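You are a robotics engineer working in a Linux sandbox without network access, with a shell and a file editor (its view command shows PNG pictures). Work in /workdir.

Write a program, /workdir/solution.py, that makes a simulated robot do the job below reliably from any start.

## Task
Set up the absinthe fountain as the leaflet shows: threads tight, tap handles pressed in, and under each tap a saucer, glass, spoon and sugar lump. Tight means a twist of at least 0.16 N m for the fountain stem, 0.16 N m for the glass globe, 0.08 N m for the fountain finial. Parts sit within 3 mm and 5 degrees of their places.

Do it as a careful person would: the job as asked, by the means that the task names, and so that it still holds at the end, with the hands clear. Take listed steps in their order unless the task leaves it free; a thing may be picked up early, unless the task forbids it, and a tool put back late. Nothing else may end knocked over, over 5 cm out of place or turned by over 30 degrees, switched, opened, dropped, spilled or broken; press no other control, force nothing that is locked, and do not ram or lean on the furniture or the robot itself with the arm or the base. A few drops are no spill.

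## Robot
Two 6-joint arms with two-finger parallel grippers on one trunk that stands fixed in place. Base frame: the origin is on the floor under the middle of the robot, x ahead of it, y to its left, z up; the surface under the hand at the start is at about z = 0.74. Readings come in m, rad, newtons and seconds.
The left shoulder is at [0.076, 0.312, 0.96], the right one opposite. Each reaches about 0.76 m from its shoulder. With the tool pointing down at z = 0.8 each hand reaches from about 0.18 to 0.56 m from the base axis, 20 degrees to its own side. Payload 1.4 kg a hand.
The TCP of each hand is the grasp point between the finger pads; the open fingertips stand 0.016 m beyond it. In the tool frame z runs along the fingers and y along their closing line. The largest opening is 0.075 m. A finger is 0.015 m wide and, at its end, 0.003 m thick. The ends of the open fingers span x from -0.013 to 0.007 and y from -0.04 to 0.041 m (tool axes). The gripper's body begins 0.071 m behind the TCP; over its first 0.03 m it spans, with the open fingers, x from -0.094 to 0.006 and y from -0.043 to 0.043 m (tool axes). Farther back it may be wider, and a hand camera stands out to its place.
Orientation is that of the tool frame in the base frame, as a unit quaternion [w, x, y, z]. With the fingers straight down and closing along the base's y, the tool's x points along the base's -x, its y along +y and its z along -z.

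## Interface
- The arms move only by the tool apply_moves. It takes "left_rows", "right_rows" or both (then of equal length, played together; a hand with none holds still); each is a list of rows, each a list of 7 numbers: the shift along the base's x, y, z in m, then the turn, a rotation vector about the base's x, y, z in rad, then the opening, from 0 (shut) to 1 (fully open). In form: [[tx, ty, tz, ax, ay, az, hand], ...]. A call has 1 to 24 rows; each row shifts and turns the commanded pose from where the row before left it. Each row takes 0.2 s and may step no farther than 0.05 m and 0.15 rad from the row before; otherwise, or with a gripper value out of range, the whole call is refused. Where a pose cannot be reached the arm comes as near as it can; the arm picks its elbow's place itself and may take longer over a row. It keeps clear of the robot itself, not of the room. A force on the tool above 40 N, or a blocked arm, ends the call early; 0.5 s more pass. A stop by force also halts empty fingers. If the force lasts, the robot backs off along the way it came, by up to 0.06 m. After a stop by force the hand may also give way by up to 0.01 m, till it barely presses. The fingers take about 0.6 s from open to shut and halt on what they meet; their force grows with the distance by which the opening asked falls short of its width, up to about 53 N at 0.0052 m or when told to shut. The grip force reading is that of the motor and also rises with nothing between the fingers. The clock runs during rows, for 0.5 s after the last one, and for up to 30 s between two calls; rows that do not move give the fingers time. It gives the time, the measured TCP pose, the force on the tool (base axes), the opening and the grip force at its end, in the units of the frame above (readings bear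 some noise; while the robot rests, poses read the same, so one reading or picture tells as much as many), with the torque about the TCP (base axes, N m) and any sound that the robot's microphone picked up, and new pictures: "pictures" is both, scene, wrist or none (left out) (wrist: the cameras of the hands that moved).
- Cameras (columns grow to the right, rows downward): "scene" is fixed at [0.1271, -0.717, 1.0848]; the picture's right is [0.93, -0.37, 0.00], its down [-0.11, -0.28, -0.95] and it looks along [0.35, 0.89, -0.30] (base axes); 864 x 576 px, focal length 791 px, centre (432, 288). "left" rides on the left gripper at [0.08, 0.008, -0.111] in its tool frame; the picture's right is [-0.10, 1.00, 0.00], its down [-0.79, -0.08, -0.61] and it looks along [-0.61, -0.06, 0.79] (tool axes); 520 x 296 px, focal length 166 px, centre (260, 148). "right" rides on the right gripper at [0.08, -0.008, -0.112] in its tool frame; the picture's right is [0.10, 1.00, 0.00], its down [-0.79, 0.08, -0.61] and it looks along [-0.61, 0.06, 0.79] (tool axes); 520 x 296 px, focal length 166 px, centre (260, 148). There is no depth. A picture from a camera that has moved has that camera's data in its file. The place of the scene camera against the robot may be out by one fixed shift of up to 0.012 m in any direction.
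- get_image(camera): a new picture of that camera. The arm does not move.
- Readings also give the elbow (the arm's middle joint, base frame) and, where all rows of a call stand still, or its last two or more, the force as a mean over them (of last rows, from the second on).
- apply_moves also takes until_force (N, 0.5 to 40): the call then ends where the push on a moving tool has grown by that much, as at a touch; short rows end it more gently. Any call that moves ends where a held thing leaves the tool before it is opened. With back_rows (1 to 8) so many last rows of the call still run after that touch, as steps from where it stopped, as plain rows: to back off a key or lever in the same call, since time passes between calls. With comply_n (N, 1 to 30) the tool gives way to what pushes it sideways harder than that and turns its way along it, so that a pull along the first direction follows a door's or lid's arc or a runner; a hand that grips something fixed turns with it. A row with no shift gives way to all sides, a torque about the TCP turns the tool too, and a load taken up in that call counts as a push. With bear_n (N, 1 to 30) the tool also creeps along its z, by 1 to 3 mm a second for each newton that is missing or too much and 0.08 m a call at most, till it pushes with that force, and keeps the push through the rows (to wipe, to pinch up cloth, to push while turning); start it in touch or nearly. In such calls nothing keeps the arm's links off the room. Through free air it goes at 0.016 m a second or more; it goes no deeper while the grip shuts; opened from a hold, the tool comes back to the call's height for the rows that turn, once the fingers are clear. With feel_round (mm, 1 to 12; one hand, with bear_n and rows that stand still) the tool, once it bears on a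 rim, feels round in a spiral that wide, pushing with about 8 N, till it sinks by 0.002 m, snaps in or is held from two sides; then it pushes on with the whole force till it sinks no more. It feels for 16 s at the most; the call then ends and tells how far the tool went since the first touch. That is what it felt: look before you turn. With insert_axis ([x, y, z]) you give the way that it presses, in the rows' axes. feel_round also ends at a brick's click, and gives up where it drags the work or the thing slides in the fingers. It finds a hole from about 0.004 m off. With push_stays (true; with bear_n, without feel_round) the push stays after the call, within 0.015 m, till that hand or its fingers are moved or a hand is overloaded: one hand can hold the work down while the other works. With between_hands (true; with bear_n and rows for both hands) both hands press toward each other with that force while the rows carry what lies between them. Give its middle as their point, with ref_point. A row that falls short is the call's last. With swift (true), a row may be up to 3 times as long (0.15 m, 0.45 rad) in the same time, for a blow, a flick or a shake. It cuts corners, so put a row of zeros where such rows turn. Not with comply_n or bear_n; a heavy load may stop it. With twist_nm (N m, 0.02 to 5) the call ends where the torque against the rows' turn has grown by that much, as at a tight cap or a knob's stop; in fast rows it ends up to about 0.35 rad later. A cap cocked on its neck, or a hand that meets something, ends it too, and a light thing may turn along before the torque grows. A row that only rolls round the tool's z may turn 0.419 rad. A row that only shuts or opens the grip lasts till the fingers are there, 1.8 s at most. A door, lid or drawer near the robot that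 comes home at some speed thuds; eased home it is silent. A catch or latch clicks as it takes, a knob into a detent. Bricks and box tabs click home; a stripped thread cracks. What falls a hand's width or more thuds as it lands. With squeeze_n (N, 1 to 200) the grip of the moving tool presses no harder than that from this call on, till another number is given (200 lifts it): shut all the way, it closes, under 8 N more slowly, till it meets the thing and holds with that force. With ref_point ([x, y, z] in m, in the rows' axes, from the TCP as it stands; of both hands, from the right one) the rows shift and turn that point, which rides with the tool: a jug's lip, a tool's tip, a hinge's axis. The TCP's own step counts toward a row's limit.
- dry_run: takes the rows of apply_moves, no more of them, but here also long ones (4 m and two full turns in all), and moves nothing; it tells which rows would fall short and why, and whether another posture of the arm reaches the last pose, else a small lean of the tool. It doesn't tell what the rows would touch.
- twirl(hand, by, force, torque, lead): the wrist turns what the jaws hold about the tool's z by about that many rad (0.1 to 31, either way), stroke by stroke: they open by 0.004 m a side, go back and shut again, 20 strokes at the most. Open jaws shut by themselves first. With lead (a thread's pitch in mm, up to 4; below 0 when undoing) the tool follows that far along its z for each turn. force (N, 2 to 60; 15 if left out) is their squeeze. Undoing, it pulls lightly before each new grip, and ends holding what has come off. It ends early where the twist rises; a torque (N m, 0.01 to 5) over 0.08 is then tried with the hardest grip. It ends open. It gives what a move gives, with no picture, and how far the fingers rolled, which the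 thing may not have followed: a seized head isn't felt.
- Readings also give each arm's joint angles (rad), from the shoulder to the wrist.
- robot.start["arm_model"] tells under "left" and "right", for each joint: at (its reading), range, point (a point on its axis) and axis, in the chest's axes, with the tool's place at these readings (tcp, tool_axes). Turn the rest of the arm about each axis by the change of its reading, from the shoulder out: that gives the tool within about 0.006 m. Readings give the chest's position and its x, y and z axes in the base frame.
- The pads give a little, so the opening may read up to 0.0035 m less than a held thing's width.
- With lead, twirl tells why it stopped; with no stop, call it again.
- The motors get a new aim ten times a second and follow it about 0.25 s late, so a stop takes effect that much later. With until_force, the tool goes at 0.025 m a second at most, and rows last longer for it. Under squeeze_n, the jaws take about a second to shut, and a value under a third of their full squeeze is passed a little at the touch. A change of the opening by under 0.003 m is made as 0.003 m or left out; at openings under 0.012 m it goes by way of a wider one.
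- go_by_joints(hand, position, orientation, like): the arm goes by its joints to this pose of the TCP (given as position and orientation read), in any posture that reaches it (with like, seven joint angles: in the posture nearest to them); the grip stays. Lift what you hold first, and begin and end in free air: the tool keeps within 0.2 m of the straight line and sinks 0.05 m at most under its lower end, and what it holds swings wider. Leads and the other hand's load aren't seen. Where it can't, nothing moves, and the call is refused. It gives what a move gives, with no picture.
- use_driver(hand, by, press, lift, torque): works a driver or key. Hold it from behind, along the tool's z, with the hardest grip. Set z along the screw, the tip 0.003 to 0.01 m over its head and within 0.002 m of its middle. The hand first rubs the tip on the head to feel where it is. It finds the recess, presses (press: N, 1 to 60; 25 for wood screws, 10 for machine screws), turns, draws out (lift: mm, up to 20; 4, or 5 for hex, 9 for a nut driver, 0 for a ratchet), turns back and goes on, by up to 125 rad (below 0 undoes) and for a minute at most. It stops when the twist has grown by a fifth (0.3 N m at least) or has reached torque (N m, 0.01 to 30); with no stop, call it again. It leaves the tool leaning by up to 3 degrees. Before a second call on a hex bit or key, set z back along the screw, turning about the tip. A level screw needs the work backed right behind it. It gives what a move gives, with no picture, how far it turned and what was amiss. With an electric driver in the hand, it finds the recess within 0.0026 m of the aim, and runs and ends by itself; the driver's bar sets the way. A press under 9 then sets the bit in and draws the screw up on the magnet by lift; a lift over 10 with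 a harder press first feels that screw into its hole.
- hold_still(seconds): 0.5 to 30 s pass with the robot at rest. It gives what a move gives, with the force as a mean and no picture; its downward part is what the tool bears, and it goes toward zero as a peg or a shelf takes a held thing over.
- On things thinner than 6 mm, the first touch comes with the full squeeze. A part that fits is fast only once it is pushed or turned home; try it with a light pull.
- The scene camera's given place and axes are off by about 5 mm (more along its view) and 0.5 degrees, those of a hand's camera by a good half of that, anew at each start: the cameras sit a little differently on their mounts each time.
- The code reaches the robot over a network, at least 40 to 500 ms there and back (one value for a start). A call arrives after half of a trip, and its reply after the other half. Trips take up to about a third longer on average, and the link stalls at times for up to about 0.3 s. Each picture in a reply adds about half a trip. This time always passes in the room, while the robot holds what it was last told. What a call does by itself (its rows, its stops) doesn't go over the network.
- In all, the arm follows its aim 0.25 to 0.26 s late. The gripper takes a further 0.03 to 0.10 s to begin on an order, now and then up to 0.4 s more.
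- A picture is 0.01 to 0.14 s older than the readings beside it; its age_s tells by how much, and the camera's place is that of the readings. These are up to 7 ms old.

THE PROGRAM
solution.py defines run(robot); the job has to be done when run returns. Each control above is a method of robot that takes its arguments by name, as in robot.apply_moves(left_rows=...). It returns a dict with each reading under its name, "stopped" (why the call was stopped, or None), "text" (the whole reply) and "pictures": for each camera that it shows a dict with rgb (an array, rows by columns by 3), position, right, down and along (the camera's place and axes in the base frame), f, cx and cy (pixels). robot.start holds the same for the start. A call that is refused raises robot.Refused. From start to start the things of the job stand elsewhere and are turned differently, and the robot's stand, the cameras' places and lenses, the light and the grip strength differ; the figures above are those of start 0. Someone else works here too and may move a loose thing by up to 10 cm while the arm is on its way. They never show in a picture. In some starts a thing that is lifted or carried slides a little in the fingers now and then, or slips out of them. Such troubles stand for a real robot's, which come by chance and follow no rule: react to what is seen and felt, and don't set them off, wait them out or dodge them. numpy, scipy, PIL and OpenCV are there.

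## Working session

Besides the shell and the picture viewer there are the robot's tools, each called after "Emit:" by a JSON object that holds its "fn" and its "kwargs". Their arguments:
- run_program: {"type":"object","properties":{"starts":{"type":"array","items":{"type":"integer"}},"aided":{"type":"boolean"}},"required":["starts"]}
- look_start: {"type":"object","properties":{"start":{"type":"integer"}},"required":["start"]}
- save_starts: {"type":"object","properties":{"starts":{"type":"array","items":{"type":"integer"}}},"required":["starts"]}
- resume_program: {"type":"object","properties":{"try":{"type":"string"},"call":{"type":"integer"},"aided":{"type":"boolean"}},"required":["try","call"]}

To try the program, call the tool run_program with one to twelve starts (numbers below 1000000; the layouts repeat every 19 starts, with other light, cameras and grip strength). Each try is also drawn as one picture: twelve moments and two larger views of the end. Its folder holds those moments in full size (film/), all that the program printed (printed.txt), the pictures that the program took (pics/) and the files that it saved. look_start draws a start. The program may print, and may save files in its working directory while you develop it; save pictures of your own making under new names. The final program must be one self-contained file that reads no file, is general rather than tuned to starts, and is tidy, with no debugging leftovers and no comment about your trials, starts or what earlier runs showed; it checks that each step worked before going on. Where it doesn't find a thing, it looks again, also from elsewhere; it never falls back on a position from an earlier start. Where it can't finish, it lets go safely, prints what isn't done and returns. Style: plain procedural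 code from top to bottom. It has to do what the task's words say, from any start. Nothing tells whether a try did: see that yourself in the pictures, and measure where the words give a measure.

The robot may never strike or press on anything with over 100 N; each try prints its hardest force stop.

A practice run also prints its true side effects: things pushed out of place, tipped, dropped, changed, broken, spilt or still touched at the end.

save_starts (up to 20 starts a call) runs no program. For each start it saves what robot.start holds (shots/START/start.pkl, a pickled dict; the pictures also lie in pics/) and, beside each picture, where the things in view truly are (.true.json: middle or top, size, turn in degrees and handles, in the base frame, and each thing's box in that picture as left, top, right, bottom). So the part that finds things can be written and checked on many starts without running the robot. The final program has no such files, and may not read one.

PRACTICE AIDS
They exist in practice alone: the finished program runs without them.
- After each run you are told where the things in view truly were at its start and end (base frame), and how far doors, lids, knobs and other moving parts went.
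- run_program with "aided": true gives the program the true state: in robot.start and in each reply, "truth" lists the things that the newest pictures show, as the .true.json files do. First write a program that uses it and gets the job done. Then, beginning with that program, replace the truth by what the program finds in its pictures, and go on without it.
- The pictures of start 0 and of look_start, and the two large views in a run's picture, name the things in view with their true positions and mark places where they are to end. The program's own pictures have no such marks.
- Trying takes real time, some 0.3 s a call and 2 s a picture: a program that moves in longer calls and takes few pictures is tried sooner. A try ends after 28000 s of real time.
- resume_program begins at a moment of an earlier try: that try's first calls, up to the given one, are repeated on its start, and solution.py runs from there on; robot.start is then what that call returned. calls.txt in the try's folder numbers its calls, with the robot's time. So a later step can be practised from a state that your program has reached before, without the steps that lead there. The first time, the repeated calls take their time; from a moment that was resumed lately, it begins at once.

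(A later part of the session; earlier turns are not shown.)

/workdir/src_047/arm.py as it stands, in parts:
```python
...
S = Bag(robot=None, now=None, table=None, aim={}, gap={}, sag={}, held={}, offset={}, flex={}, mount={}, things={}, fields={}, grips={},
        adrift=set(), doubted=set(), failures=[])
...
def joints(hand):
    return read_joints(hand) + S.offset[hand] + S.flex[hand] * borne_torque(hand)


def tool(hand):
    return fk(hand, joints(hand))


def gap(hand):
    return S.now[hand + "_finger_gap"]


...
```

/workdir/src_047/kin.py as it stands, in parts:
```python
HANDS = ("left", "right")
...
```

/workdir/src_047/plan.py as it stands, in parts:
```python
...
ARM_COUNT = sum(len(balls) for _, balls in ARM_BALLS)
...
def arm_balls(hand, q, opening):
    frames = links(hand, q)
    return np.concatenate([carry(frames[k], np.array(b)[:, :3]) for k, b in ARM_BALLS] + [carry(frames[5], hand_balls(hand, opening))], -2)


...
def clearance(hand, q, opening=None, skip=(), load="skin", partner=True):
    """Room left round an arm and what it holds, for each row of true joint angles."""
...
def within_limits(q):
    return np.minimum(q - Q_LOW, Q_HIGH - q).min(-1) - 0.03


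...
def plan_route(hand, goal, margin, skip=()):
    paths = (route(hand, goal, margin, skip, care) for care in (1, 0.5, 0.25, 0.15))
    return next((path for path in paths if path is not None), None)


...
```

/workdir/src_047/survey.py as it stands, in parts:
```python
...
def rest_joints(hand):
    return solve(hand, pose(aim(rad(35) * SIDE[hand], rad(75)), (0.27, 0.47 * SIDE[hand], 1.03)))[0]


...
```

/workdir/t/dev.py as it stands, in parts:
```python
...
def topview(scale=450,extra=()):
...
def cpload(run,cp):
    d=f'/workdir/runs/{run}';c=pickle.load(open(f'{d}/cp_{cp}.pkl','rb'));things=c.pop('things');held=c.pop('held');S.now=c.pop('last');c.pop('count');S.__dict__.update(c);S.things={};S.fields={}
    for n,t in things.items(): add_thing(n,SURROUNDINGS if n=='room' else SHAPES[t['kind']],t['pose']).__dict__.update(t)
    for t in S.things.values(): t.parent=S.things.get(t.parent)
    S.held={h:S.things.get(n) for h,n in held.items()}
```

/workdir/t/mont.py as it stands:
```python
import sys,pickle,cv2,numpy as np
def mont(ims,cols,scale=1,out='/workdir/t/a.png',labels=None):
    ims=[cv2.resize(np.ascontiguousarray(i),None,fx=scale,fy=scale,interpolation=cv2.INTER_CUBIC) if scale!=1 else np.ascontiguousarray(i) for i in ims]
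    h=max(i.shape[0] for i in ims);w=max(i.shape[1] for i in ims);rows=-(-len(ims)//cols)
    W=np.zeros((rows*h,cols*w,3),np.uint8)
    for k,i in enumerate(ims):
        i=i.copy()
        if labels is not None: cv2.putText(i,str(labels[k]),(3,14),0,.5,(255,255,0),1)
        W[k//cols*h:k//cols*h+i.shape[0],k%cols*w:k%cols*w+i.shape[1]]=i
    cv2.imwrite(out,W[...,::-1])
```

```bash
cd /workdir; cat src/look.py src/arm.py; cat t/h.py
```

```text
LEAST_SUPPORT = {"glass": 0.22, "globe": 0.18, "guard": 0.22, "saucer": 0.22, "spoon": 0.26, "handle": 0.17}
SEAT_SUPPORT = {**LEAST_SUPPORT, "spoon": 0.29, "sugar": 0.3, "washer": 0.33}


def look(hand):
    send(hand, [aimed(hand)])
    return snap(hand)


def viewpoint(hand, point, rise, shun=(), skip=(), near=0.12, facing=(), count=6000):
    """Joint angles at which a hand's camera has a clear, near view of a point, or None.

    It looks down by about the angle of rise and across the shunned directions, and keeps off the other arm at the joint angles it faces.
    """
    bearing = np.arctan2(point[1] - 0.3 * SIDE[hand], point[0] - 0.06)
    R = aim(bearing + rng.uniform(-1.5, 1.5, count), rng.uniform(-0.4, 1.9, count), rng.normal(size=count) * 0.6)
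    ray = unit(np.c_[rng.uniform(-0.9, 0.9, count), rng.uniform(-0.6, -0.17, count), np.ones(count)]) * near * 4 ** rng.uniform(size=(count, 1))
    T = pose(R, point - (R @ carry(S.mount[hand], ray)[..., None])[..., 0])
    q, reach = solve(hand, T)
    eyes = carry(T, S.mount[hand][:3, 3])
    ways = unit(eyes - point)
    cost = np.log(norm(ray, axis=1)) + np.abs(np.arcsin(ways[:, 2]) - rise) + 0.6 * norm(ray[:, :2] / ray[:, 2:] + (0, 0.33), axis=1) + 0.3 * posture_cost(q, reach)
    cost += sum(1.2 * np.maximum(ways @ unit(way), 0) ** 2 for way in shun)
    others = [arm_balls(other(hand), angles, gap(other(hand))) for angles in [joints(other(hand)), *facing]]
    skip = (*skip, *[thing.name for thing in S.held.values() if thing])
    order = np.nonzero(reach > 0.02)[0]
    for some in np.array_split(order[np.argsort(cost[order])], len(order) // 160 + 1):
        if len(some):
            line = point + (eyes[some, None] - point) * np.linspace(0.12, 0.9, 20)[:, None]
            sight = np.minimum(room_for(line, 0.0, skip), room_between(line, 0.0, others[0]))
            cost[some] += ramp(sight, 0.018, 0.004)
            some = some[sight > 0.004]
        if len(some):
            balls = arm_balls(hand, q[some], gap(hand))
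            some = some[(clearance(hand, q[some]) > 0.025) & (np.min([room_between(balls, RADII, arm) for arm in others], 0) > 0.04)]
        if len(some):
            return q[some[cost[some].argmin()]]
    return None


def resting(thing, shift=0.003):
    """The guess that a thing rests where it was last seen."""
    tilt, turn = (0.004, 0.03) if thing.parent or thing.kind == "plinth" else (0.01 if thing.pose[:3, 2] @ up() > 0.99 else 0.03, 0.1)
    return guess(thing.shape, thing.pose, doubt(thing.pose, shift, 0.0012, tilt, turn, up()), [thing.name])


def holding(thing, start=None):
    """The guess that a thing is still in the hand, though it may have turned about the closing line and slid down between the pads."""
    start = thing.in_hand if start is None else start
    A, down = np.kron(np.eye(2), start[:3, :3].T), np.r_[0, 0, 0, up() @ tool(thing.hand)[:3, :3] * (1, 0, 1)]
    A[3:, :3] = np.cross(thing.grip.contact, start[:3, :3]).T
    spread = np.diag(np.square([0.015, 0.03, 0.015, 0.0012, 0.0008, 0.0012])) + 0.002 ** 2 * np.outer(down, down)
    return guess(thing.shape, start, A @ spread @ A.T, [thing.name], thing.hand)


def borne_out(thing, result):
    """Whether the newest pictures that show enough of a fitted thing agree with it."""
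    shown = result.counts >= 15
    newest = shown & (result.times > result.times[shown].max(initial=0) - 2)
    return not shown.any() or min(result.support, 1.4 * result.each[newest].max()) > LEAST_SUPPORT.get(thing.kind, 0.22)


def difference(form, a, b):
    """How far apart (m) and how turned (rad) two places of a shape are, leaving out what its symmetry hides."""
    off = inv(a) @ b
    spin, span = np.arctan2(off[1, 0] - off[0, 1], off[0, 0] + off[1, 1]), 2 * np.pi / max(form.folds, 1)
    tilt = np.arccos(np.clip(off[2, 2], -1, 1))
    return norm(carry(off, form.centre) - form.centre), np.hypot(tilt, ((spin + span / 2) % span - span / 2) * (form.folds > 0))


def shift_thing(thing, place):
    """Sets a thing's place, and takes along what is mounted on it."""
    for child in [t for t in S.things.values() if t.parent is thing]:
        shift_thing(child, place @ inv(thing.pose) @ child.pose)
    thing.pose = place


def check_place(thing, views, shift=0.003):
    """Fits a resting thing anew; a finial on its lid is found by the lid."""
    thing = thing.parent if thing.kind == "finial" and thing.parent else thing
    result = fit([resting(thing, shift)], views, (shift + 0.001, shift, 0.002, 0.001, 0.0005, 0.0003))
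    note("place", thing, result, views)  # dev
    if borne_out(thing, result):
        shift_thing(thing, result.place)
    elif not (thing.parent and GLASS in thing.shape.paints):
        lose(family(thing)[-1], "is not where it was")


def check_neighbours(thing, views):
    """Makes sure that the larger loose parts round a thing are still where they were."""
    for each in list(S.things.values()):
        loose = each.kind in HOLDS and not (each in family(thing) or each.parent or each.hand or each.absent)
        if loose and each.shape.size > 0.03 and (thing.name, each.name) not in S.doubted and norm(horizontal(middle(each) - middle(thing))) < 0.25:
            result = fit([resting(each)], views, (0.004, 0.002, 0.001, 0.0005))
            if result.counts.max() >= 30 and result.each[result.counts >= 30].max() < (0.22 if each.kind == "glass" else 0.17):
                note("neighbour", each, result, views)  # dev
                S.doubted.add((thing.name, each.name))
                lose(each, "has been moved")


def hold_scan(thing, views):
    """Likely ways for a thing to sit in the fingers after it has turned and slid, each with how far-fetched it is."""
    contact, down = carry(thing.in_hand, thing.grip.contact), -unit(up() @ tool(thing.hand)[:3, :3] * (1, 0, 1))
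    turns = np.linspace(-1.3, 1.3, 2 * int(np.clip(thing.shape.size / 0.0025, 12, 24)) + 1)
    side = np.linspace(-1, 1, 41) * min(0.04, thing.shape.size)
    slides = np.stack(np.meshgrid(side, 0, side, indexing="ij"), -1)[:, 0]
    starts = [turn_about(contact, turn * EY) @ thing.in_hand for turn in turns]
    sums = np.array([sum(edge_scores(view, thing.shape, view.tools[thing.hand] @ start, slides @ view.tools[thing.hand][:3, :3].T, 70)
                         for view in views) for start in starts])
    odd = 0.03 * np.abs(turns)[:, None, None] + 0.3 * norm(slides, axis=-1) + 1.5 * norm(slides - np.maximum(slides @ down, 0)[..., None] * down, axis=-1)
    scores = sums[:, 0] / (sums[:, 1] + 3000) - 0.6 * odd
    peaks = np.argwhere(scores == ndimage.maximum_filter(scores, 5))
    return [(shifted(starts[k], slides[i, j]), odd[k, i, j]) for k, i, j in peaks[np.argsort(-scores[tuple(peaks.T)])[:6]]]


def check_hold(thing, views):
    """Finds how a thing sits in the hand."""
    grip, contact = thing.grip, carry(thing.in_hand, thing.grip.contact)
    result = fit([holding(thing)], views, (0.005, 0.003, 0.002, 0.001, 0.0005, 0.0003), 0.002)
    note("hold", thing, result, views)  # dev
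    loosened, plain = abs(gap(thing.hand) - grip.width) > 0.0006, len(views) > 1 or thing.shape.size > 0.04
    if loosened or result.support < (0.6 if plain else 0.33):
        tries = [(fit([holding(thing, start)], views, (0.003, 0.002, 0.001, 0.0005, 0.0003), 0.002), odd) for start, odd in hold_scan(thing, views)]
        merit, best = max(((t.support * min(1, t.counts.sum() / 40) - odd, t) for t, odd in tries), key=lambda pair: pair[0])
        if merit > (1.05 if loosened else 1.12 if plain else 1.25) * result.support + 0.01:
            note("hold again", thing, best, views)  # dev
            result = best
    thing.in_hand, grip.contact, grip.width = result.place, carry(inv(result.place), contact), gap(thing.hand)
    grip.opening = min(max(grip.opening, grip.width + 0.007), MAX_GAP)


def glance(point, count, height=None, skip=()):
    """New pictures of a point from several sides; the hands keep clear of whatever may stand round it up to a height."""
    views, ways = [], []
    hands = sorted(HANDS, key=lambda hand: (bool(S.held[hand]), abs(point[1] - 0.3 * SIDE[hand])))
    for rise in np.resize([0.8, 1.2, 0.6] if height else [0.4, 0.8], count):
        add_thing("unknown", KEEP_OFF, pose(S.table[:3, :3], point + (height or 0) * up())).absent = not height
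        goals = ((hand, viewpoint(hand, point, rise, ways, ["unknown", *skip], 0.18 if height else 0.14)) for hand in hands)
        hand, goal = next(((hand, goal) for hand, goal in goals if goal is not None), (None, None))
        del S.things["unknown"]
        path = hand and plan_route(hand, goal, 0.028)
        if path is not None:
            go(hand, path)
            views.append(look(hand))
            ways.append(views[-1].pose[:3, 3] - point)
    return views


def seat_scan(thing, views, reach):
    """The place at which a thing shows best if it has been turned on its seat, and shifted within a reach."""
    side, span = np.arange(-reach, reach + 0.001, 0.002), 2 * np.pi / thing.shape.folds if thing.shape.folds else 0.0
    shifts = np.stack(np.meshgrid(side, side), -1).reshape(-1, 2) @ S.table[:3, :2].T
    places = thing.pose @ pose(axis_turn(2, np.linspace(-span / 2, span / 2, int(span * thing.shape.size / 0.003) + 1)))
    sums = np.array([sum((edge_scores(view, thing.shape, place, shifts, 100) for view in views), np.zeros((2, len(shifts)))) for place in places])
    S.fields.clear()
    turn, shift = np.unravel_index((sums[:, 0] / (sums[:, 1] + 3000)).argmax(), (len(places), len(shifts)))
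    return shifted(places[turn], shifts[shift])


def find_bar(bar):
    """Finds how the tap bar is turned on the stem, and gives the pictures that show it."""
    views = glance(middle(bar), 3, skip=[t.name for t in S.things.values() if family(t)[-1] is family(bar)[-1]])
    shift_thing(bar, seat_scan(bar, views, 0.0))
    check_place(bar, views, 0.002)
    return views


def relocate(thing):
    """Looks for a lost thing round its last place, and then farther and farther off."""
    spot, views, thing.sought = carry(inv(S.table), middle(thing))[:2], [], False
    members = [t.name for t in S.things.values() if family(t)[-1] is thing]
    for hand in HANDS:
        if not S.held[hand]:
            park(hand)
    for reach in (0.12, 0.25, 1.3)[min(thing.misses // 2, 2):]:
        low, high = np.clip([spot - reach, spot + reach], -TABLE_HALF - 0.02, TABLE_HALF + 0.02)
        xs, ys = (np.linspace(a, b, 2 * int(np.ceil((b - a) / 0.26)) + 1)[1::2] for a, b in zip(low, high))
        for y, x in product(ys, xs):
            views += glance(carry(S.table, np.array([x, y, 0.02])), 4 if reach < 0.2 else 2, min(2 * thing.shape.size, 0.15) - 0.02, members)
        for thorough in (False, True):
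            result = search(thing.kind, views, low, high, members, thorough)
            S.fields.clear()
            result and note("found %.2f" % result.score, thing, result, best_views(views, carry(result.start, thing.shape.centre), 8))  # dev
            if result and result.score > 1.3 * LEAST_SUPPORT.get(thing.kind, 0.22):
                shift_thing(thing, min(like_places(thing.shape, result.place), key=lambda place: norm(place - thing.pose)))
                thing.lost, thing.absent, thing.misses = False, False, thing.misses + 1
                if "bar" in members[1:]:
                    find_bar(S.things["bar"])
                return
    thing.lost, thing.absent = False, True
STIFFNESS = np.array([80.0, 80.0, 80.0, 10.0, 10.0, 10.0])
STICTION = np.array([2.5, 3.5, 3.5, 3.5, 3.0, 2.5]) * 1e-3
LINK_MASSES = [(1, 1.47, (0, 0, 0.132)), (2, 0.98, (0.12, 0, 0.054)), (3, 0.47, (0.06, 0, 0)),
               (4, 0.4, (0, 0, 0)), (5, 0.7, (-0.035, 0, -0.09))]
LEAST_BEND = 0.36
MAX_GAP = 0.075
MAX_LAG = 0.075
MAX_LIFT_LAG = 0.088
MAX_BRIEF_LAG = 0.183

S = Bag(robot=None, now=None, table=None, aim={}, gap={}, sag={}, held={}, offset={}, flex={}, mount={}, things={}, fields={}, grips={},
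        adrift=set(), doubted=set(), failures=[])


class Trouble(Exception):
    """A step did not go as planned and has to be tried again."""


class Impasse(Exception):
    """A step cannot be done."""


MISHAPS = (Trouble, ValueError, TypeError, AttributeError, LookupError, ArithmeticError)


def jacobian(hand, q, point=None):
    """Turn (first three rows) and shift of a point riding on the tool, for each joint."""
    frames, s = links(hand, q), SIDE[hand]
    point = frames[5][..., :3, 3] if point is None else point
    axes = np.stack([k * f[..., :3, i] for f, i, k in zip(frames, (2, 1, 1, 1, 2, 2), (-s, 1, 1, 1, s, -s))], -2)
    origins = np.stack([frames[k][..., :3, 3] for k in (0, 1, 2, 3, 4, 4)], -2)
    return np.swapaxes(np.concatenate([axes, np.cross(axes, point[..., None, :] - origins)], -1), -1, -2)


def own_torque(hand, q):
    frames, torque = links(hand, q), np.zeros(np.shape(q))
    for k, mass, centre in LINK_MASSES:
        torque[..., :k + 1] -= 9.81 * mass * jacobian(hand, q, carry(frames[k], np.array(centre, float)))[..., 5, :k + 1]
    return torque


def weight_torque(hand, q, form, places):
    return -9.81 * form.mass * jacobian(hand, q, carry(places, form.weight_at))[..., 5, :]


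def load_torque(hand, q):
    held = S.held[hand]
    return weight_torque(hand, q, held.shape, fk(hand, q) @ held.in_hand) if held else np.zeros(np.shape(q))


def told_joints(hand, q, torque):
    """The joint command at which the true angles are q, under outside torques."""
    return q - S.offset[hand] - S.flex[hand] * (own_torque(hand, q - S.offset[hand]) + torque) - torque / STIFFNESS


def read_joints(hand):
    q = np.array(S.now[hand + "_joint angles"])[JOINTS]
    J = jacobian(hand, q)[3:]
    return q + J.T @ np.linalg.solve(J @ J.T + 0.05 * np.eye(3), S.now[hand + "_position"] - fk(hand, q)[:3, 3])


def borne_torque(hand):
    """The torques that bend an arm now: its own weight, and what holds the joints off their command."""
    q = read_joints(hand)
    return own_torque(hand, q) + STIFFNESS * (q - aimed(hand))


def joints(hand):
    return read_joints(hand) + S.offset[hand] + S.flex[hand] * borne_torque(hand)


def tool(hand):
    return fk(hand, joints(hand))


def gap(hand):
    return S.now[hand + "_finger_gap"]


def call(name, **arguments):
    try:
        S.now = getattr(S.robot, name)(**arguments)
    except S.robot.Refused as refusal:
        raise Trouble(f"the robot refused a call ({refusal})")


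def motor_aim(hand, q, push=0.0, point=None):
    """The joint command that holds the true joint angles q against the load, and pushes down at a point."""
    return told_joints(hand, q, load_torque(hand, q) + push * jacobian(hand, q, point)[..., 5, :]) + S.sag[hand]


def most_push(hand, q, push, point, lag=MAX_LAG):
    """As much of a downward push as an arm can give before it is so far off its command that it counts as blocked."""
    pushes, q = push * np.linspace(0, 1, 21), np.atleast_2d(q)
    lags = norm(fk(hand, motor_aim(hand, q, pushes[:, None, None], point))[..., :3, 3] - fk(hand, q)[:, :3, 3], axis=-1).max(1)
    return pushes[(lags < lag) | (lags == lags.min())][-1]


def rows_to(hand, aims, gaps):
    """Rows that lead to joint commands, rounded as the robot rounds them, and the commanded pose after them."""
    T, rows = S.aim[hand], []
    aims = aims + np.maximum(LEAST_BEND - aims[:, 2:3], 0) * (0, -0.5, 1, -0.5, 0, 0)
    for goal, opening in zip(fk(hand, np.clip(aims, Q_LOW + 0.02, Q_HIGH - 0.02)), np.broadcast_to(gaps, len(aims))):
        shift, turn = np.round([goal[:3, 3] - T[:3, 3], rotvec(goal[:3, :3] @ T[:3, :3].T)], 4)
        rows.append([*shift, *turn, np.clip(opening / MAX_GAP, 0, 1)])
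        T = pose(rot(turn) @ T[:3, :3], T[:3, 3] + shift)
    return np.array(rows).tolist(), T


def let_go(thing):
    thing.pose, thing.since = tool(thing.hand) @ thing.in_hand, S.now["clock"]
    S.held[thing.hand] = thing.hand = None


def lose(thing, why):
    """Gives a thing up for lost; if it was held, the fingers open and draw back from whatever may still stand between them."""
    thing.lost, hand = True, thing.hand
    if hand:
        let_go(thing)
        get_clear(hand, thing.grip.opening + 0.01)
        thing.pose = shifted(thing.pose, -height_over_table(thing) * up())
    raise Trouble(f"the {thing.name} {why}")


def send(hand, aims, gaps=None, **options):
    """Plays a list of joint commands, one for each row; tells why it stopped early, if it did."""
    gaps = S.gap[hand] if gaps is None else np.asarray(gaps, float)
    rows, T = rows_to(hand, np.atleast_2d(aims), gaps)
    call("apply_moves", **{hand + "_rows": rows}, pictures="none", **options)
    S.aim[hand], S.gap[hand] = T, float(np.ravel(gaps)[-1])
    stopped, held = S.now["stopped"] or "fell short" * ("short" in S.now["text"]), S.held[hand]
    if stopped:
        q, hanging = read_joints(hand), np.clip(-S.now[hand + "_force"][2] / (9.81 * held.shape.mass), 0, 1) if held else 0
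        S.aim[hand], S.sag[hand] = fk(hand, q - hanging * load_torque(hand, q) / STIFFNESS), np.zeros(6)
        S.adrift.add(hand)
    if held and held.kind == "handle" and S.now["text"].rfind("snap") != S.now["text"].rfind("pop"):
        held.fast = S.now["text"].rfind("snap") > S.now["text"].rfind("pop")
    if held and ("left the tool" in stopped or gap(hand) < min(0.4 * held.grip.width, 0.004)):
        lose(held, "slipped out of the fingers")
    return stopped


def find_aim(hand):
    """A stop resets an arm's command; in free air that command can be told from where the arm hangs."""
    if hand in S.adrift and norm(held_back(hand, np.zeros(3))) > 0.006:
        q = read_joints(hand)
        log("  aim found", held_back(hand, np.zeros(3)) * 1000)  # dev
        S.aim[hand] = fk(hand, q - load_torque(hand, q) / STIFFNESS)


def held_back(hand, point):
    """How far a point on the tool is kept from where the command and the load would put it."""
    q = read_joints(hand)
    return jacobian(hand, q, carry(fk(hand, q), point))[3:] @ (aimed(hand) + load_torque(hand, q) / STIFFNESS - q)


def aimed(hand):
    return ik(hand, S.aim[hand])[0]


def follow(hand, path, speed=1.0, push=0.0, point=None):
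    """Moves through true joint angles, easing in and out; speed 1 is about 0.17 m a second."""
    path = np.concatenate([aimed(hand)[None], motor_aim(hand, np.atleast_2d(path), push and most_push(hand, path, push, point), point)])
    fine = np.concatenate([np.linspace(a, b, 12, endpoint=False) for a, b in zip(path, path[1:])] + [path[-1:]])
    T = fk(hand, fine)
    turn = np.linalg.norm(rotvec(T[1:, :3, :3] @ np.swapaxes(T[:-1, :3, :3], 1, 2)), axis=1)
    cost = np.maximum(np.linalg.norm(np.diff(T[:, :3, 3], axis=0), axis=1) / 0.034, turn / 0.135)
    far = np.r_[0, np.cumsum(np.maximum(cost, np.abs(np.diff(fine, axis=0)).max(1) / 0.16) + 1e-9)] / speed
    legs = int(np.ceil(far[-1] / 21))
    for leg in range(legs):
        count = int(np.ceil(far[-1] / legs)) + 2
        pace = np.minimum(1, np.minimum(np.arange(1, count + 1), np.arange(count, 0, -1)) / 2.5)
        at = (leg + np.cumsum(pace) / pace.sum()) * far[-1] / legs
        aims = np.stack([np.interp(at, far, fine[:, j]) for j in range(6)], 1)
        step = np.diff(np.r_[aimed(hand)[None], aims], axis=0)
        stopped = send(hand, aims + STICTION * np.tanh(np.cumsum(step[::-1], 0)[::-1] / 0.004) * (speed < 0.6))
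        if stopped:
            return stopped
    return None


def nudge(hand, goal, point, step):
    """Adds a step to the joint command, and with it what a point that rides on the tool still lacks of its place at the goal."""
    q = joints(hand)
    here = carry(fk(hand, q), point)
    J = jacobian(hand, q, here)[3:]
    lack = carry(fk(hand, goal), point) - here - J @ step
    step = step + np.r_[np.linalg.solve(J[:, :3].T @ J[:, :3] + 0.002 * np.eye(3), 0.9 * J[:, :3].T @ lack), 0, 0, 0]
    send(hand, [aimed(hand) + step * min(1, 0.04 / (np.abs(step).max() + 1e-9))] * 2)


def settle(hand, goal, point=np.zeros(3), tolerance=0.0008, tries=7):
    """Brings a point that rides on the tool precisely to where it is at the goal's true joint angles; gives up if something is in the way."""
    for turn in range(tries):
        q = joints(hand)
        miss, step = carry(fk(hand, goal), point) - carry(fk(hand, q), point), np.r_[0, 0, 0, (goal - q)[1:4].sum(), (goal - q)[4:]]
        step *= np.abs(step) > 0.012
        if norm(miss) < tolerance * (1 + turn / 10) and np.abs(step).max() < 0.025:
            break
        if held_back(hand, point) @ unit(miss) > 0.011:
            log("  settle blocked", miss * 1000, held_back(hand, point) * 1000, felt(hand))  # dev
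            follow(hand, q, 0.25)
            return False
        nudge(hand, goal, point, step)
    S.sag[hand] = S.sag[hand] + aimed(hand) - motor_aim(hand, goal)
    return True
import pickle,time,traceback
np.set_printoptions(precision=1,suppress=True,linewidth=220)
START=int(os.getcwd().split('start')[-1].split('_')[0]) if 'start' in os.getcwd() else 0
LOGF=open('log.txt','a');CALLS=[];COUNT=[0];KEPT=[]
def log(*a): print('%5.0f'%S.now['clock'],*a,file=LOGF,flush=True)
class Counted:
    def __init__(s,r): s.r=r;s.start=r.start;s.Refused=r.Refused
    def __getattr__(s,n):
        def f(**k):
            out=getattr(s.r,n)(**k);COUNT[0]+=1;remember(out)
            CALLS.append((COUNT[0],n,k,{a:b for a,b in out.items() if a not in('pictures','arm_model','text')},{h:S.aim[h].copy() for h in HANDS}))
            extra=[l for l in out['text'].split('\n') if l and not l.startswith(('left_','right_','clock','chest','left joints allow','right joints allow','stops so far','head pan'))]
            if extra and n!='get_image': log('   #%d'%COUNT[0],n,' | '.join(extra)[:260])
            return out
        return f
def load_state(point):
    d=pickle.load(open(point,'rb'));things=d.pop('things');held=d.pop('held');COUNT[0]=d.pop('count');d.pop('last');S.__dict__.update(d);S.things={}
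    for n,t in things.items(): add_thing(n,SURROUNDINGS if n=='room' else SHAPES[t['kind']],t['pose']).__dict__.update(t)
    for t in S.things.values(): t.parent=S.things.get(t.parent)
    S.held={h:S.things.get(n) for h,n in held.items()}
def restore(robot,point=None):
    begin(Counted(robot))
    if point:
        load_state(point);return
    d=pickle.load(open(f'/workdir/runs/{"006" if START<12 else "008"}_start{START}/survey.pkl','rb'))
    S.offset,S.flex,S.mount=d['offset'],d['flex'],d['mount'];S.things={}
    S.table,P=pickle.load(open(f'/workdir/t/found{START}.pkl','rb'))
    for n,p in P.items(): add_thing(n,SHAPES[n.rstrip(' 12')],p)
    add_thing('room',SURROUNDINGS,S.table)
    pl=S.things['plinth']
    if pl.pose[1,0]>0: pl.pose=pl.pose@at(turn=(0,0,180))
def things_state():
    return {n:{k:(v.name if k=='parent' and v else v) for k,v in t.__dict__.items() if k not in('shape','onward')} for n,t in S.things.items() if n=='room' or t.kind in SHAPES}
def checkpoint(name):
    d={k:v for k,v in S.__dict__.items() if k not in('robot','now','views','fields','grips','things','held','pairs')}
    d['things']=things_state();d['held']={h:t and t.name for h,t in S.held.items()};d['count']=COUNT[0];d['last']=S.now if 'pictures' not in S.now else {k:v for k,v in S.now.items() if k!='pictures'}
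    name+='_%d'%COUNT[0]*os.path.exists(f'cp_{name}.pkl');pickle.dump(d,open(f'cp_{name}.pkl','wb'));log('checkpoint',name,'call',COUNT[0],'cpu %.0f'%time.process_time())
SHOTS=[]
def shot(v,items,X,r,label='',skip=()):
    z=unit(X-v.pose[:3,3]);x=unit(np.cross(z,EZ));T=pose(np.stack([x,np.cross(z,x),z],1),X);xs=np.linspace(-r,r,320);ys=xs[30:290];eye=v.pose[:3,3]
    u=np.float32(project(v,carry(T,np.stack([*np.meshgrid(xs,ys),np.zeros((len(ys),len(xs)))],-1)))[0]);im=cv2.remap(v.rgb,u[...,0],u[...,1],cv2.INTER_CUBIC)
    for form,place in items:
        e=edges_in(v,form,place,screens_before(v,carry(place,form.centre),form.size,skip),most=150);d=e.points-eye;L=carry(inv(T),eye+d*(((X-eye)@z)/(d@z))[:,None])
        for a,b,_ in L: cv2.circle(im,(int((a-xs[0])/(xs[1]-xs[0])*16),int((b-ys[0])/(xs[1]-xs[0])*16)),11,(0,255,0),-1,cv2.LINE_AA,4)
    os.makedirs('ov',exist_ok=True);cv2.putText(im,'%d %s'%(len(SHOTS),label),(3,14),0,.45,(255,255,0),1);cv2.imwrite('ov/%03d.jpg'%len(SHOTS),im[...,::-1]);SHOTS.append(label)
def note(what,thing,r,views):
    k=len(SHOTS);os.makedirs('fits',exist_ok=True)
    for v,f in list(zip(views,r.frames))[-2 if what in('align','inspect') else -1:]: shot(v,[(r.form,f@r.place)],carry(f@r.place,r.form.centre),r.form.size*1.15+.006,what+' '+thing.name,r.skip)
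    for v in views:
        if not hasattr(v,'saved'): v.saved=len(KEPT);KEPT.append(1);pickle.dump({a:(cv2.imencode('.png',b)[1] if a in('rgb','mask') else b) for a,b in v.__dict__.items()},open('fits/v%03d.pkl'%v.saved,'wb'))
    pickle.dump(dict(what=what,name=thing.name,start=r.start,place=r.place,prior=r.prior,hand=r.hand,views=[v.saved for v in views],things=things_state(),table=S.table),open('fits/f%03d.pkl'%k,'wb'))
    log('  [%d]'%k,what,thing.name,dpose(r.start,r.place),'sup',(r.each*100).astype(int),r.counts.astype(int))
def dpose(A,B):
    return ('d%s r%s'%((B[:3,3]-A[:3,3])*1000,np.degrees(rotvec(B[:3,:3]@A[:3,:3].T)))).replace('  ',' ').replace('[ ','[')
def felt(hand):
    return 'F%s M%s gap %.1f grip %.0f'%(np.array(S.now.get(hand+'_mean force',S.now[hand+'_force'])),S.now[hand+'_moment'],gap(hand)*1000,S.now[hand+'_grip_force'])
def told(m):
    p=lambda w:np.degrees(np.arcsin(-(w.place@m.grip.frame)[2,2]))
    return '%s c%.1f at %s w%.0f/%.0f p%.0f/%.0f to %s'%(m.hand,m.cost,m.grip.contact*1000,m.grip.width*1000,m.grip.opening*1000,p(m.start),p(m.end),m.end.place[:3,3]*1000)
whole=run;WATCH=[]
def watch():
    r=S.robot.get_image(camera='scene');p=dict(r['pictures']['scene']);p['rgb']=cv2.imencode('.jpg',np.asarray(p['rgb'],np.uint8),[cv2.IMWRITE_JPEG_QUALITY,95])[1];os.makedirs('watch',exist_ok=True)
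    pickle.dump(dict(picture=p,truth=r.get('truth'),clock=S.now['clock'],q={h:joints(h) for h in HANDS},gaps={h:gap(h) for h in HANDS},table=S.table,things={n:{k:v for k,v in t.items() if k not in('planned','grip')} for n,t in things_state().items()}),open('watch/%03d.pkl'%len(WATCH),'wb'));WATCH.append(1)
def run(robot):
    try: main(robot)
    except Exception: log(traceback.format_exc());print(traceback.format_exc()[-150:])
    log('end cpu %.0f'%time.process_time());pickle.dump(CALLS,open('calls.pkl','wb'))
def truth_now():
    S.now=r=S.robot.apply_moves(left_rows=[[0,0,0,0,0,0,min(1,S.gap['left']/MAX_GAP)]],right_rows=[[0,0,0,0,0,0,min(1,S.gap['right']/MAX_GAP)]],pictures='both');return r.get('truth',[])
def tr(*names):
    r=S.robot.apply_moves(left_rows=[[0,0,0,0,0,0,S.gap['left']/MAX_GAP]],pictures='scene');S.now=r
    return ' '.join('%s %s %s/%s'%(t['name'].split()[-1],np.rint(np.array(t['centre'])*1000).astype(int),t.get('yaw'),t.get('tilt')) for t in r.get('truth',[]) if t['name'].split()[-1] in names)
_relocate=relocate;LOST=[0,14]
def relocate(thing):
    LOST[0]+=1
    if time.process_time()>1000 or LOST[0]>LOST[1]: raise RuntimeError('cpu')
    _relocate(thing)
TRUE={}
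def remember(out):
    for t in out.get('truth') or []:
        k=t['name'].split()[-1];L=TRUE.setdefault(k,[]);c=np.array(t['centre'])
        L[:]=[u for u in L if k in('saucer','glass','spoon','lump','handle') and norm(np.array(u['centre'])-c)>.011]+[t]
def true_of(thing):
    L=TRUE.get({'sugar':'lump','crowned lid':'lid'}.get(thing.kind,thing.kind),[])
    if not L or 'plinth' not in TRUE: return None,None
    shift=np.array(TRUE['plinth'][0]['centre'])-middle(S.things['plinth']);t=min(L,key=lambda t:norm(np.array(t['centre'])-shift-middle(thing)));c=np.array(t['centre'][:2])
    if thing.kind=='spoon': y=rad(t['yaw']);u=np.array([np.cos(y),np.sin(y)]);c=c+.0319*u*np.sign(u[0])
    return c,t
_check_seat=check_seat
def check_seat(thing,*a):
    parent=thing.parent
    try: return _check_seat(thing,*a)
    finally:
        c,t=true_of(thing);p,_=true_of(parent)
        if c is not None and p is not None:
            o,pl=true_of(S.things['plinth']);y=rad(pl['yaw']);ax=np.array([np.cos(y),np.sin(y)]);ax*=-np.sign(ax[1]);n=thing.name[-1]
            nom=o+ax*({'handle':.086}.get(thing.kind,.118))*{'1':1,'2':-1}.get(n,0)
            log('  TRUE',thing.name,'par',(c-(nom if thing.kind in('saucer','handle') else p))*1000,'nom',(c-nom)*1000,'z %.0f yaw %.0f tilt %s'%((t['centre'][2]-pl['centre'][2])*1000,(t.get('yaw',0)-pl['yaw']+45)%90-45,t.get('tilt')))
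```

```bash
cd /workdir; sed -n 224,251p runs/047_start42/log.txt | cut -c1-220; cat t/dev.py | head -120; cat t/g14.py
```

```text
 1723 ===== handle 2 right c5.3 at [ 0.  -2.  21.3] w22/44 p80/-6 to [465.3 248.4 976.8] final
 1727   [138] place handle 2 d[-1.3 0.1 -0.1] r[0.1 0.2 1.8] sup [34] [80]
 1730   [139] place handle 2 d[-0.6 0.4 -0.1] r[-0.2 -0.3 -0.3] sup [33 36] [ 82 118]
 1736   [140] place handle 2 d[0.2 0.3 -0.2] r[-0.1 0. -0.3] sup [34 37 37] [ 82 117 139]
 1738   shut, expected 21.6 F[ 1.2 -0.1  0.1] M[0.03, -0.05, -0.01] gap 23.2 grip 26
 1741   [141] hold handle 2 d[-0.2 -0.2 0.5] r[0. -0.1 -0.2] sup [37] [123]
 1779   [142] hold handle 2 d[1.4 -0.1 -0.8] r[-0.  0.7 -0.2] sup [62 26] [ 27 124]
 1779   [143] align handle 2 d[0.6 0. -0.9] r[-0.  0.4 -0.1] sup [55 26] [ 28 124]
 1779   [145] align bar d[0.9 2.3 0.3] r[0. 0. 0.5] sup [51 43] [143 222]
 1800   [147] hold handle 2 d[-0.2 -0.2 -0.3] r[-0.  0.6 -0.2] sup [49 22 24] [ 23  15 123]
 1800   [148] align handle 2 d[-0.3 -0.2 0.2] r[-0.  0.4 -0.1] sup [52 18 25] [ 22  14 121]
 1800   [150] align bar d[-0.5 -0.3 -0.1] r[-0.  0. -0.4] sup [52 48 41] [127 132 211]
 1820   dab [0. 0. 0.] [ 0.2 -0.  -0. ] h 5.2 mouth 9.7 F[ 0.4  0.7 -0.3] M[-0.03, 0.0, -0.01] gap 23.2 grip 26
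 1822   at 0.0 push 0.0 [ 0.  -0.3 -0.2] F[ 0.5 -0.7  0. ] M[-0.04, 0.02, 0.01] gap 23.2 grip 26
 1822    #1050 apply_moves heard: snap
 1827   press 16.1 [-0.8  1.6  0.5] F[1.4 7.4 0.9] M[-0.08, -0.05, -0.04] gap 23.2 grip 26
 1830   squared [-0.   0.  -0.1] push 0.0 0 [ 0.7  0.1 -0.4] F[-1.2 -5.4 -0.3] M[0.11, 0.05, -0.02] gap 23.2 grip 26
 1834   [152] inspect handle 2 d[-0. -0.2 0. ] r[-0.5 1.7 1.1] sup [37 24] [74 30]
 1834   [154] inspect bar d[-0.4 0.4 0.2] r[-0.1 0.  0.6] sup [39 52] [207 123]
 1834   off [ 1.8 -0.4 -0. ] 1.8 deg
 1855   [156] place bar d[-1.4 0. -0.1] r[-0.1 0. -1.3] sup [36 67 47] [101  97 147]
 1855   [157] inspect handle 2 d[0.1 -0.2 -0.2] r[-0.2 0.6 -0.4] sup [36 21 39  0 23] [71 29 79  0 34]
 1855   [159] inspect bar d[-0.1 0.1 0.4] r[-0.1 0. -0.1] sup [38 51 35 71 47] [203 129 102  97 151]
 1855   off [ 0.3 -0.4 -0.5] 1.2 deg
 1855   TRUE handle 2 par [-1.  0.] nom [-1.  0.] z 240 yaw 0 tilt 0
 1855 checkpoint handle2 call 1068 cpu 287
 1855 ===== guard left c2.7 at [  0.    0.  109.7] w13/25 p29/29 to [ 462.8  163.6 1015.6] final
 1855 TROUBLE no clear way for the right arm
import os
os.environ['OPENBLAS_NUM_THREADS']='1'
import sys,pickle,time,glob,json
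sys.path.insert(0,'/workdir/t')
for _m in open('/workdir/src/ORDER').read().split():
    exec(compile(open(f'/workdir/src/{_m}.py').read(),f'/workdir/src/{_m}.py','exec'))
from mont import mont
np.set_printoptions(precision=3,suppress=True,linewidth=200)
def reset():
    for h in HANDS: S.offset[h]=np.zeros(6);S.flex[h]=USUAL_FLEX.copy();S.mount[h]=nominal_mount(h);S.held[h]=None
def truth(start):
    out={}
    for c in ['scene','left','right']:
        for t in json.load(open(f'/workdir/shots/{start%19}/pics/000_{c}.true.json'))['things']:
            out[(t['name'],tuple(t['centre']))]=t
    return list(out.values())
def load(start,run='006'):
    d=pickle.load(open(f'/workdir/runs/{run if start<12 else "008"}_start{start}/survey.pkl','rb'))
    S.offset,S.flex,S.mount,S.views,S.now,S.aim,S.gap=d['offset'],d['flex'],d['mount'],d['views'],d['now'],d['aim'],d['gap']
    S.held={h:None for h in HANDS};S.sag={h:np.zeros(6) for h in HANDS};S.things={};S.fields={};S.calibration=d['cal'];S.pairs=d['pairs']
    return d
def cloud():
    P=S.pairs;V=S.views
    first=np.cumsum([0]+[len(v.spots) for v in V[:30]]);spots=np.concatenate([v.spots for v in V[:30]]);T=np.array([v.pose for v in V])
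    a=np.einsum('nij,nj->ni',T[P[:,0],:3,:3],spots[first[P[:,0]]+P[:,1]]);b=np.einsum('nij,nj->ni',T[P[:,2],:3,:3],spots[first[P[:,2]]+P[:,3]])
    ca,cb=T[P[:,0],:3,3],T[P[:,2],:3,3];n=np.cross(a,b);nn=(n*n).sum(1)
    ta=(np.cross(cb-ca,b)*n).sum(1)/nn;tb=(np.cross(cb-ca,a)*n).sum(1)/nn
    ok=(nn>0.3**2)&(ta>0.05)&(tb>0.05)&(ta<.6)&(tb<.6)
    return ((ca+a*ta[:,None]+cb+b*tb[:,None])/2)[ok]
def rectify(v,T,xs,ys):
    G=np.stack([*np.meshgrid(xs,ys),np.zeros((len(ys),len(xs)))],-1)
    u,d=project(v,G@T[:3,:3].T+T[:3,3]);u=np.float32(u);u[d<.02]=-99
    return cv2.remap(v.rgb,u[...,0],u[...,1],cv2.INTER_CUBIC),cv2.remap(1-hand_mask(v),u[...,0],u[...,1],cv2.INTER_NEAREST)>0,d
def ortho(views,T,xs,ys):
    A=[]
    for v in views:
        im,ok,d=rectify(v,T,xs,ys);A.append(np.where((ok&(d<.5))[...,None],np.float32(im),np.nan))
    import warnings;warnings.simplefilter('ignore')
    return np.uint8(np.nan_to_num(np.nanmedian(A,0)))
def grid(im,xs,ys,step,every=1):
    im=np.ascontiguousarray(im);ov=im.copy()
    for ax,vals in enumerate((xs,ys)):
        for k in range(int(np.ceil(min(vals)/step)),int(np.floor(max(vals)/step))+1):
            p=int(round((k*step-vals[0])/(vals[1]-vals[0])))
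            cv2.line(ov,*([(p,0),(p,9999)] if ax==0 else [(0,p),(9999,p)]),(0,255,255) if k%every==0 else (0,140,140),1)
            if k%every==0: cv2.putText(im,'%g'%round(k*step*1000),(p+2,10) if ax==0 else (0,p-2),0,.38,(255,255,0),1);cv2.putText(ov,'%g'%round(k*step*1000),(p+2,10) if ax==0 else (0,p-2),0,.38,(255,255,0),1)
    return cv2.addWeighted(im,.7,ov,.3,0)
def close():
    load(0);return pickle.load(open('/workdir/runs/007_start0/close.pkl','rb'))
def facing(v,X,up=EZ):
    z=unit(X-v.pose[:3,3]);x=unit(np.cross(z,up));return pose(np.stack([x,np.cross(z,x),z],1),X)
def upgrade(V):
    for v in V:
        if hasattr(v,'tools'): v.mask=hand_mask(v);continue
        P=v.pose.copy();T=v.tool.copy();q=v.q.copy()
        v.time=1.0;v.gaps={v.hand:v.gap,other(v.hand):.075};v.facing=rest_joints(other(v.hand))-S.offset[other(v.hand)];v.facing_torque=np.zeros(6)
        place_view(v);v.pose,v.tool,v.q=P,T,q;v.tools[v.hand]=T;prepare(v)
    return V
def overlay(v,items,X,r,size=380,aspect=.76,up=EZ,skip=()):
    T=facing(v,X,up);xs=np.linspace(-r,r,size);k=int(size*(1-aspect)/2);ys=xs[k:size-k];im=rectify(v,T,xs,ys)[0];eye=v.pose[:3,3]
    for form,place in items:
        e=edges_in(v,form,place,screens_before(v,carry(place,form.centre),form.size,skip),most=600);d=e.points-eye;P=eye+d*(((X-eye)@T[:3,2])/(d@T[:3,2]))[:,None];L=carry(inv(T),P)
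        for (x,y,_),o in zip(L,e.outline): cv2.circle(im,(int((x-xs[0])/(xs[1]-xs[0])*16),int((y-ys[0])/(xs[1]-xs[0])*16)),12,(0,255,0) if o else (255,0,255),-1,cv2.LINE_AA,4)
    return im
def found(s):
    load(s);upgrade(S.views);S.table,P=pickle.load(open(f'/workdir/t/found{s}.pkl','rb'))
    for n,p in P.items(): add_thing(n,SHAPES[n.rstrip(' 12')],p)
    add_thing('room',SURROUNDINGS,S.table)
def topview(scale=450,extra=()):
    im=np.full((int(.75*scale),int(1.45*scale),3),30,np.uint8);px=lambda P:np.int32(np.c_[(.98-P[:,1])*scale,(.88-P[:,0])*scale])
    cv2.fillConvexPoly(im,cv2.convexHull(px(carry(S.table,TABLE.corners))),(70,75,85))
    for h in HANDS:
        for r in (.5,.6,.7): cv2.circle(im,tuple(px(np.array([[.06,.3*SIDE[h]]]))[0]),int(r*scale),(0,110,0) if h=='left' else (110,0,0),1)
    col={GOLD:(230,180,0),STEEL:(170,190,200),GLASS:(90,200,230),WHITE:(235,235,235),WOOD:(150,100,60),RED:(255,0,0),BLUE:(0,0,255),BLACK:(0,0,0),GREY:(120,120,120)}
    A=[(carry(t.pose,t.shape.skin),t.shape.paints) for t in S.things.values() if t.kind in SHAPES]+[(P,np.full(len(P),RED)) for P in extra]
    P=np.concatenate([a for a,_ in A]);M=np.concatenate([m for _,m in A]);o=np.argsort(P[:,2])
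    for (u,v),m in zip(px(P[o]),M[o]): cv2.circle(im,(int(u),int(v)),0,col[m],-1)
    return im
def state(run,cp):
    d=pickle.load(open(f'/workdir/runs/{run}/cp_{cp}.pkl','rb'));things=d.pop('things');held=d.pop('held');S.__dict__.update(d);S.things={}
    for n,t in things.items(): add_thing(n,SURROUNDINGS if n=='room' else SHAPES[n.rstrip(' 12')],t['pose']).__dict__.update(t)
    S.held={h:S.things.get(n) for h,n in held.items()}
    C=pickle.load(open(f'/workdir/runs/{run}/calls.pkl','rb'));S.now=[c[3] for c in C if c[0]<=S.count and c[1]!='get_image'][-1]
    S.views=pickle.load(open(f'/workdir/runs/{run}/views.pkl','rb'));return S.views
def dpose(A,B):
    return 'd%s r%s'%(((B[:3,3]-A[:3,3])*1000).round(1),np.degrees(rotvec(B[:3,:3]@A[:3,:3].T)).round(2))
def fitload(run,k):
    d=sorted(glob.glob(f'/workdir/runs/{run}*'),key=len)[0];f=pickle.load(open(f'{d}/fits/f{k:03d}.pkl','rb'));S.table=f['table'];S.things={};S.fields={}
    for n,t in f['things'].items(): add_thing(n,SURROUNDINGS if n=='room' else SHAPES[t['kind'].replace('ghost ','')],t['pose']).__dict__.update(t)
    for t in S.things.values(): t.parent=S.things.get(t.parent)
    S.held={h:next((t for t in S.things.values() if t.hand==h),None) for h in HANDS}
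    V=[Bag(**{a:(cv2.imdecode(b,-1) if a in('rgb','mask') else b) for a,b in pickle.load(open(f'{d}/fits/v{i:03d}.pkl','rb')).items()}) for i in f['views']]
    return Bag(**f),S.things[f['name']],V
def crop(v,items,X,r,skip=(),n=400):
    z=unit(X-v.pose[:3,3]);x=unit(np.cross(z,EZ));T=pose(np.stack([x,np.cross(z,x),z],1),X);xs=np.linspace(-r,r,n);eye=v.pose[:3,3]
    u=np.float32(project(v,carry(T,np.stack([*np.meshgrid(xs,xs),np.zeros((n,n))],-1)))[0]);im=cv2.remap(v.rgb,u[...,0],u[...,1],cv2.INTER_CUBIC)
    for form,place in items:
        e=edges_in(v,form,place,screens_before(v,carry(place,form.centre),form.size,skip),most=150);d=e.points-eye;L=carry(inv(T),eye+d*(((X-eye)@z)/(d@z))[:,None])
        for a,b,_ in L: cv2.circle(im,(int((a-xs[0])/(xs[1]-xs[0])*16),int((b-xs[0])/(xs[1]-xs[0])*16)),12,(0,255,0),-1,cv2.LINE_AA,4)
    return im
def note(*a): pass
def log(*a): print(*a)
def moment(run,k,cp,count=None):
    """state at fit k of a run (calibration from checkpoint cp), with the fit applied"""
    d=sorted(glob.glob(f'/workdir/runs/{run}*'),key=len)[0];st=int(d.split('start')[-1])
    if cp: c=pickle.load(open(cp if '/' in cp else f'{d}/cp_{cp}.pkl','rb'))
    else: load(st);c=dict(adrift=set())
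    for key in('things','held','last','count'): c.pop(key,0)
    S.__dict__.update(c);f,th,V=fitload(run,k);C=pickle.load(open(f'{d}/calls.pkl','rb'))
    last=[x for x in C if x[1]!='get_image' and x[3]['clock']<=V[-1].time+.01][-1];S.now=last[3];S.aim=last[4]
    if f.hand: th.in_hand=f.place
    else: th.pose=f.place
    return f,th,V
def ghosts():
    G={n:add_thing('ghost '+n,S.things[n].shape,np.eye(4)) for n,p,seat in STEPS[:2]+STEPS[3:6]}
    for n,p,seat in STEPS[:2]+STEPS[3:6]: G[n].pose=(G[p].pose if p in G else S.things[p].pose)@seat;G[n].since=1e9
def cpload(run,cp):
    d=f'/workdir/runs/{run}';c=pickle.load(open(f'{d}/cp_{cp}.pkl','rb'));things=c.pop('things');held=c.pop('held');S.now=c.pop('last');c.pop('count');S.__dict__.update(c);S.things={};S.fields={}
    for n,t in things.items(): add_thing(n,SURROUNDINGS if n=='room' else SHAPES[t['kind']],t['pose']).__dict__.update(t)
    for t in S.things.values(): t.parent=S.things.get(t.parent)
exec(open('/workdir/t/dev.py').read())
class Picked(Exception): pass
def pick(thing,move): raise Picked(thing,move)
for rep in range(int(sys.argv[4]) if len(sys.argv)>4 else 2):
    cpload(sys.argv[1],sys.argv[2]);S.grips={};J={h:rest_joints(h) for h in HANDS};joints=lambda h:J[h]
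    n,p,seat=[s for s in STEPS if s[0]==sys.argv[3]][0];t=S.things[n];par=S.things[p];t0=time.process_time();out=[]
    t.parent=None;goal=seat_site(t,par,seat)
    for k in range(5):
        log=lambda *a:None;told=lambda m:''
        try: fetch(t,goal)
        except Picked as e: th,m=e.args
        except Trouble as e: out.append('NONE');break
        pit=lambda w:np.degrees(np.arcsin(-(w.place@m.grip.frame)[2,2]))
        out.append('%s%s c%.1f z%.0f w%.0f p%.0f/%.0f'%(th.name+' ' if th is not t else '',m.hand[0],m.cost,m.grip.contact[2]*1000,m.grip.width*1000,pit(m.start),pit(m.end)))
        th.pose=m.end.place;th.onward=th.onward+m.onward;th.parent=None
        if m.site is goal: break
    print('%4.1fs %s'%(time.process_time()-t0,' => '.join(out)),flush=True)
```

```bash
cd /workdir; cat > t/d42.py <<'E'
exec(open('/workdir/t/dev.py').read())
cpload('047_start42','handle2')
for h in HANDS:
    q=joints(h);print(h,np.degrees(q),tool(h)[:3,3],'clear',clearance(h,q),clearance(h,q,partner=False), 'rest',np.degrees(rest_joints(h)), clearance(h,rest_joints(h)),'lim',within_limits(q-S.offset[h]))
    P=arm_balls(h,q,gap(h));print(' elbow',P[3], 'wrist',P[ARM_COUNT-3:ARM_COUNT])
for h in HANDS:
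    t0=time.process_time();p=plan_route(h,rest_joints(h),.02);print(h,None if p is None else len(p),time.process_time()-t0)
im=topview(500,[arm_balls(h,joints(h),gap(h)) for h in HANDS]);cv2.imwrite('/workdir/t/a.png',im[...,::-1])
E
python3 t/d42.py
```

```text
left [ 49.445  24.997  71.336  67.774 140.344  72.495] [0.415 0.041 1.024] clear [0.03] [0.03] rest [-38.999  -3.625  95.943  72.716  88.966  -3.863] [0.03] lim 0.25673178884316217
 elbow [0.146 0.2   1.199] wrist [[ 0.327 -0.012  1.204]
 [ 0.358 -0.048  1.177]
 [ 0.324 -0.009  1.162]]
right [ 69.758  76.131  33.374 -45.401 159.394 -25.321] [0.436 0.252 1.012] clear [0.011] [0.011] rest [-38.999  -3.625  95.943  72.716  88.966  -3.863] [0.03] lim 0.2654987890749092
 elbow [ 0.156 -0.041  1.023] wrist [[0.25  0.216 1.031]
 [0.257 0.233 1.083]
 [0.265 0.255 1.035]]
left 3 0.8332818200000001
right None 56.788856453
```

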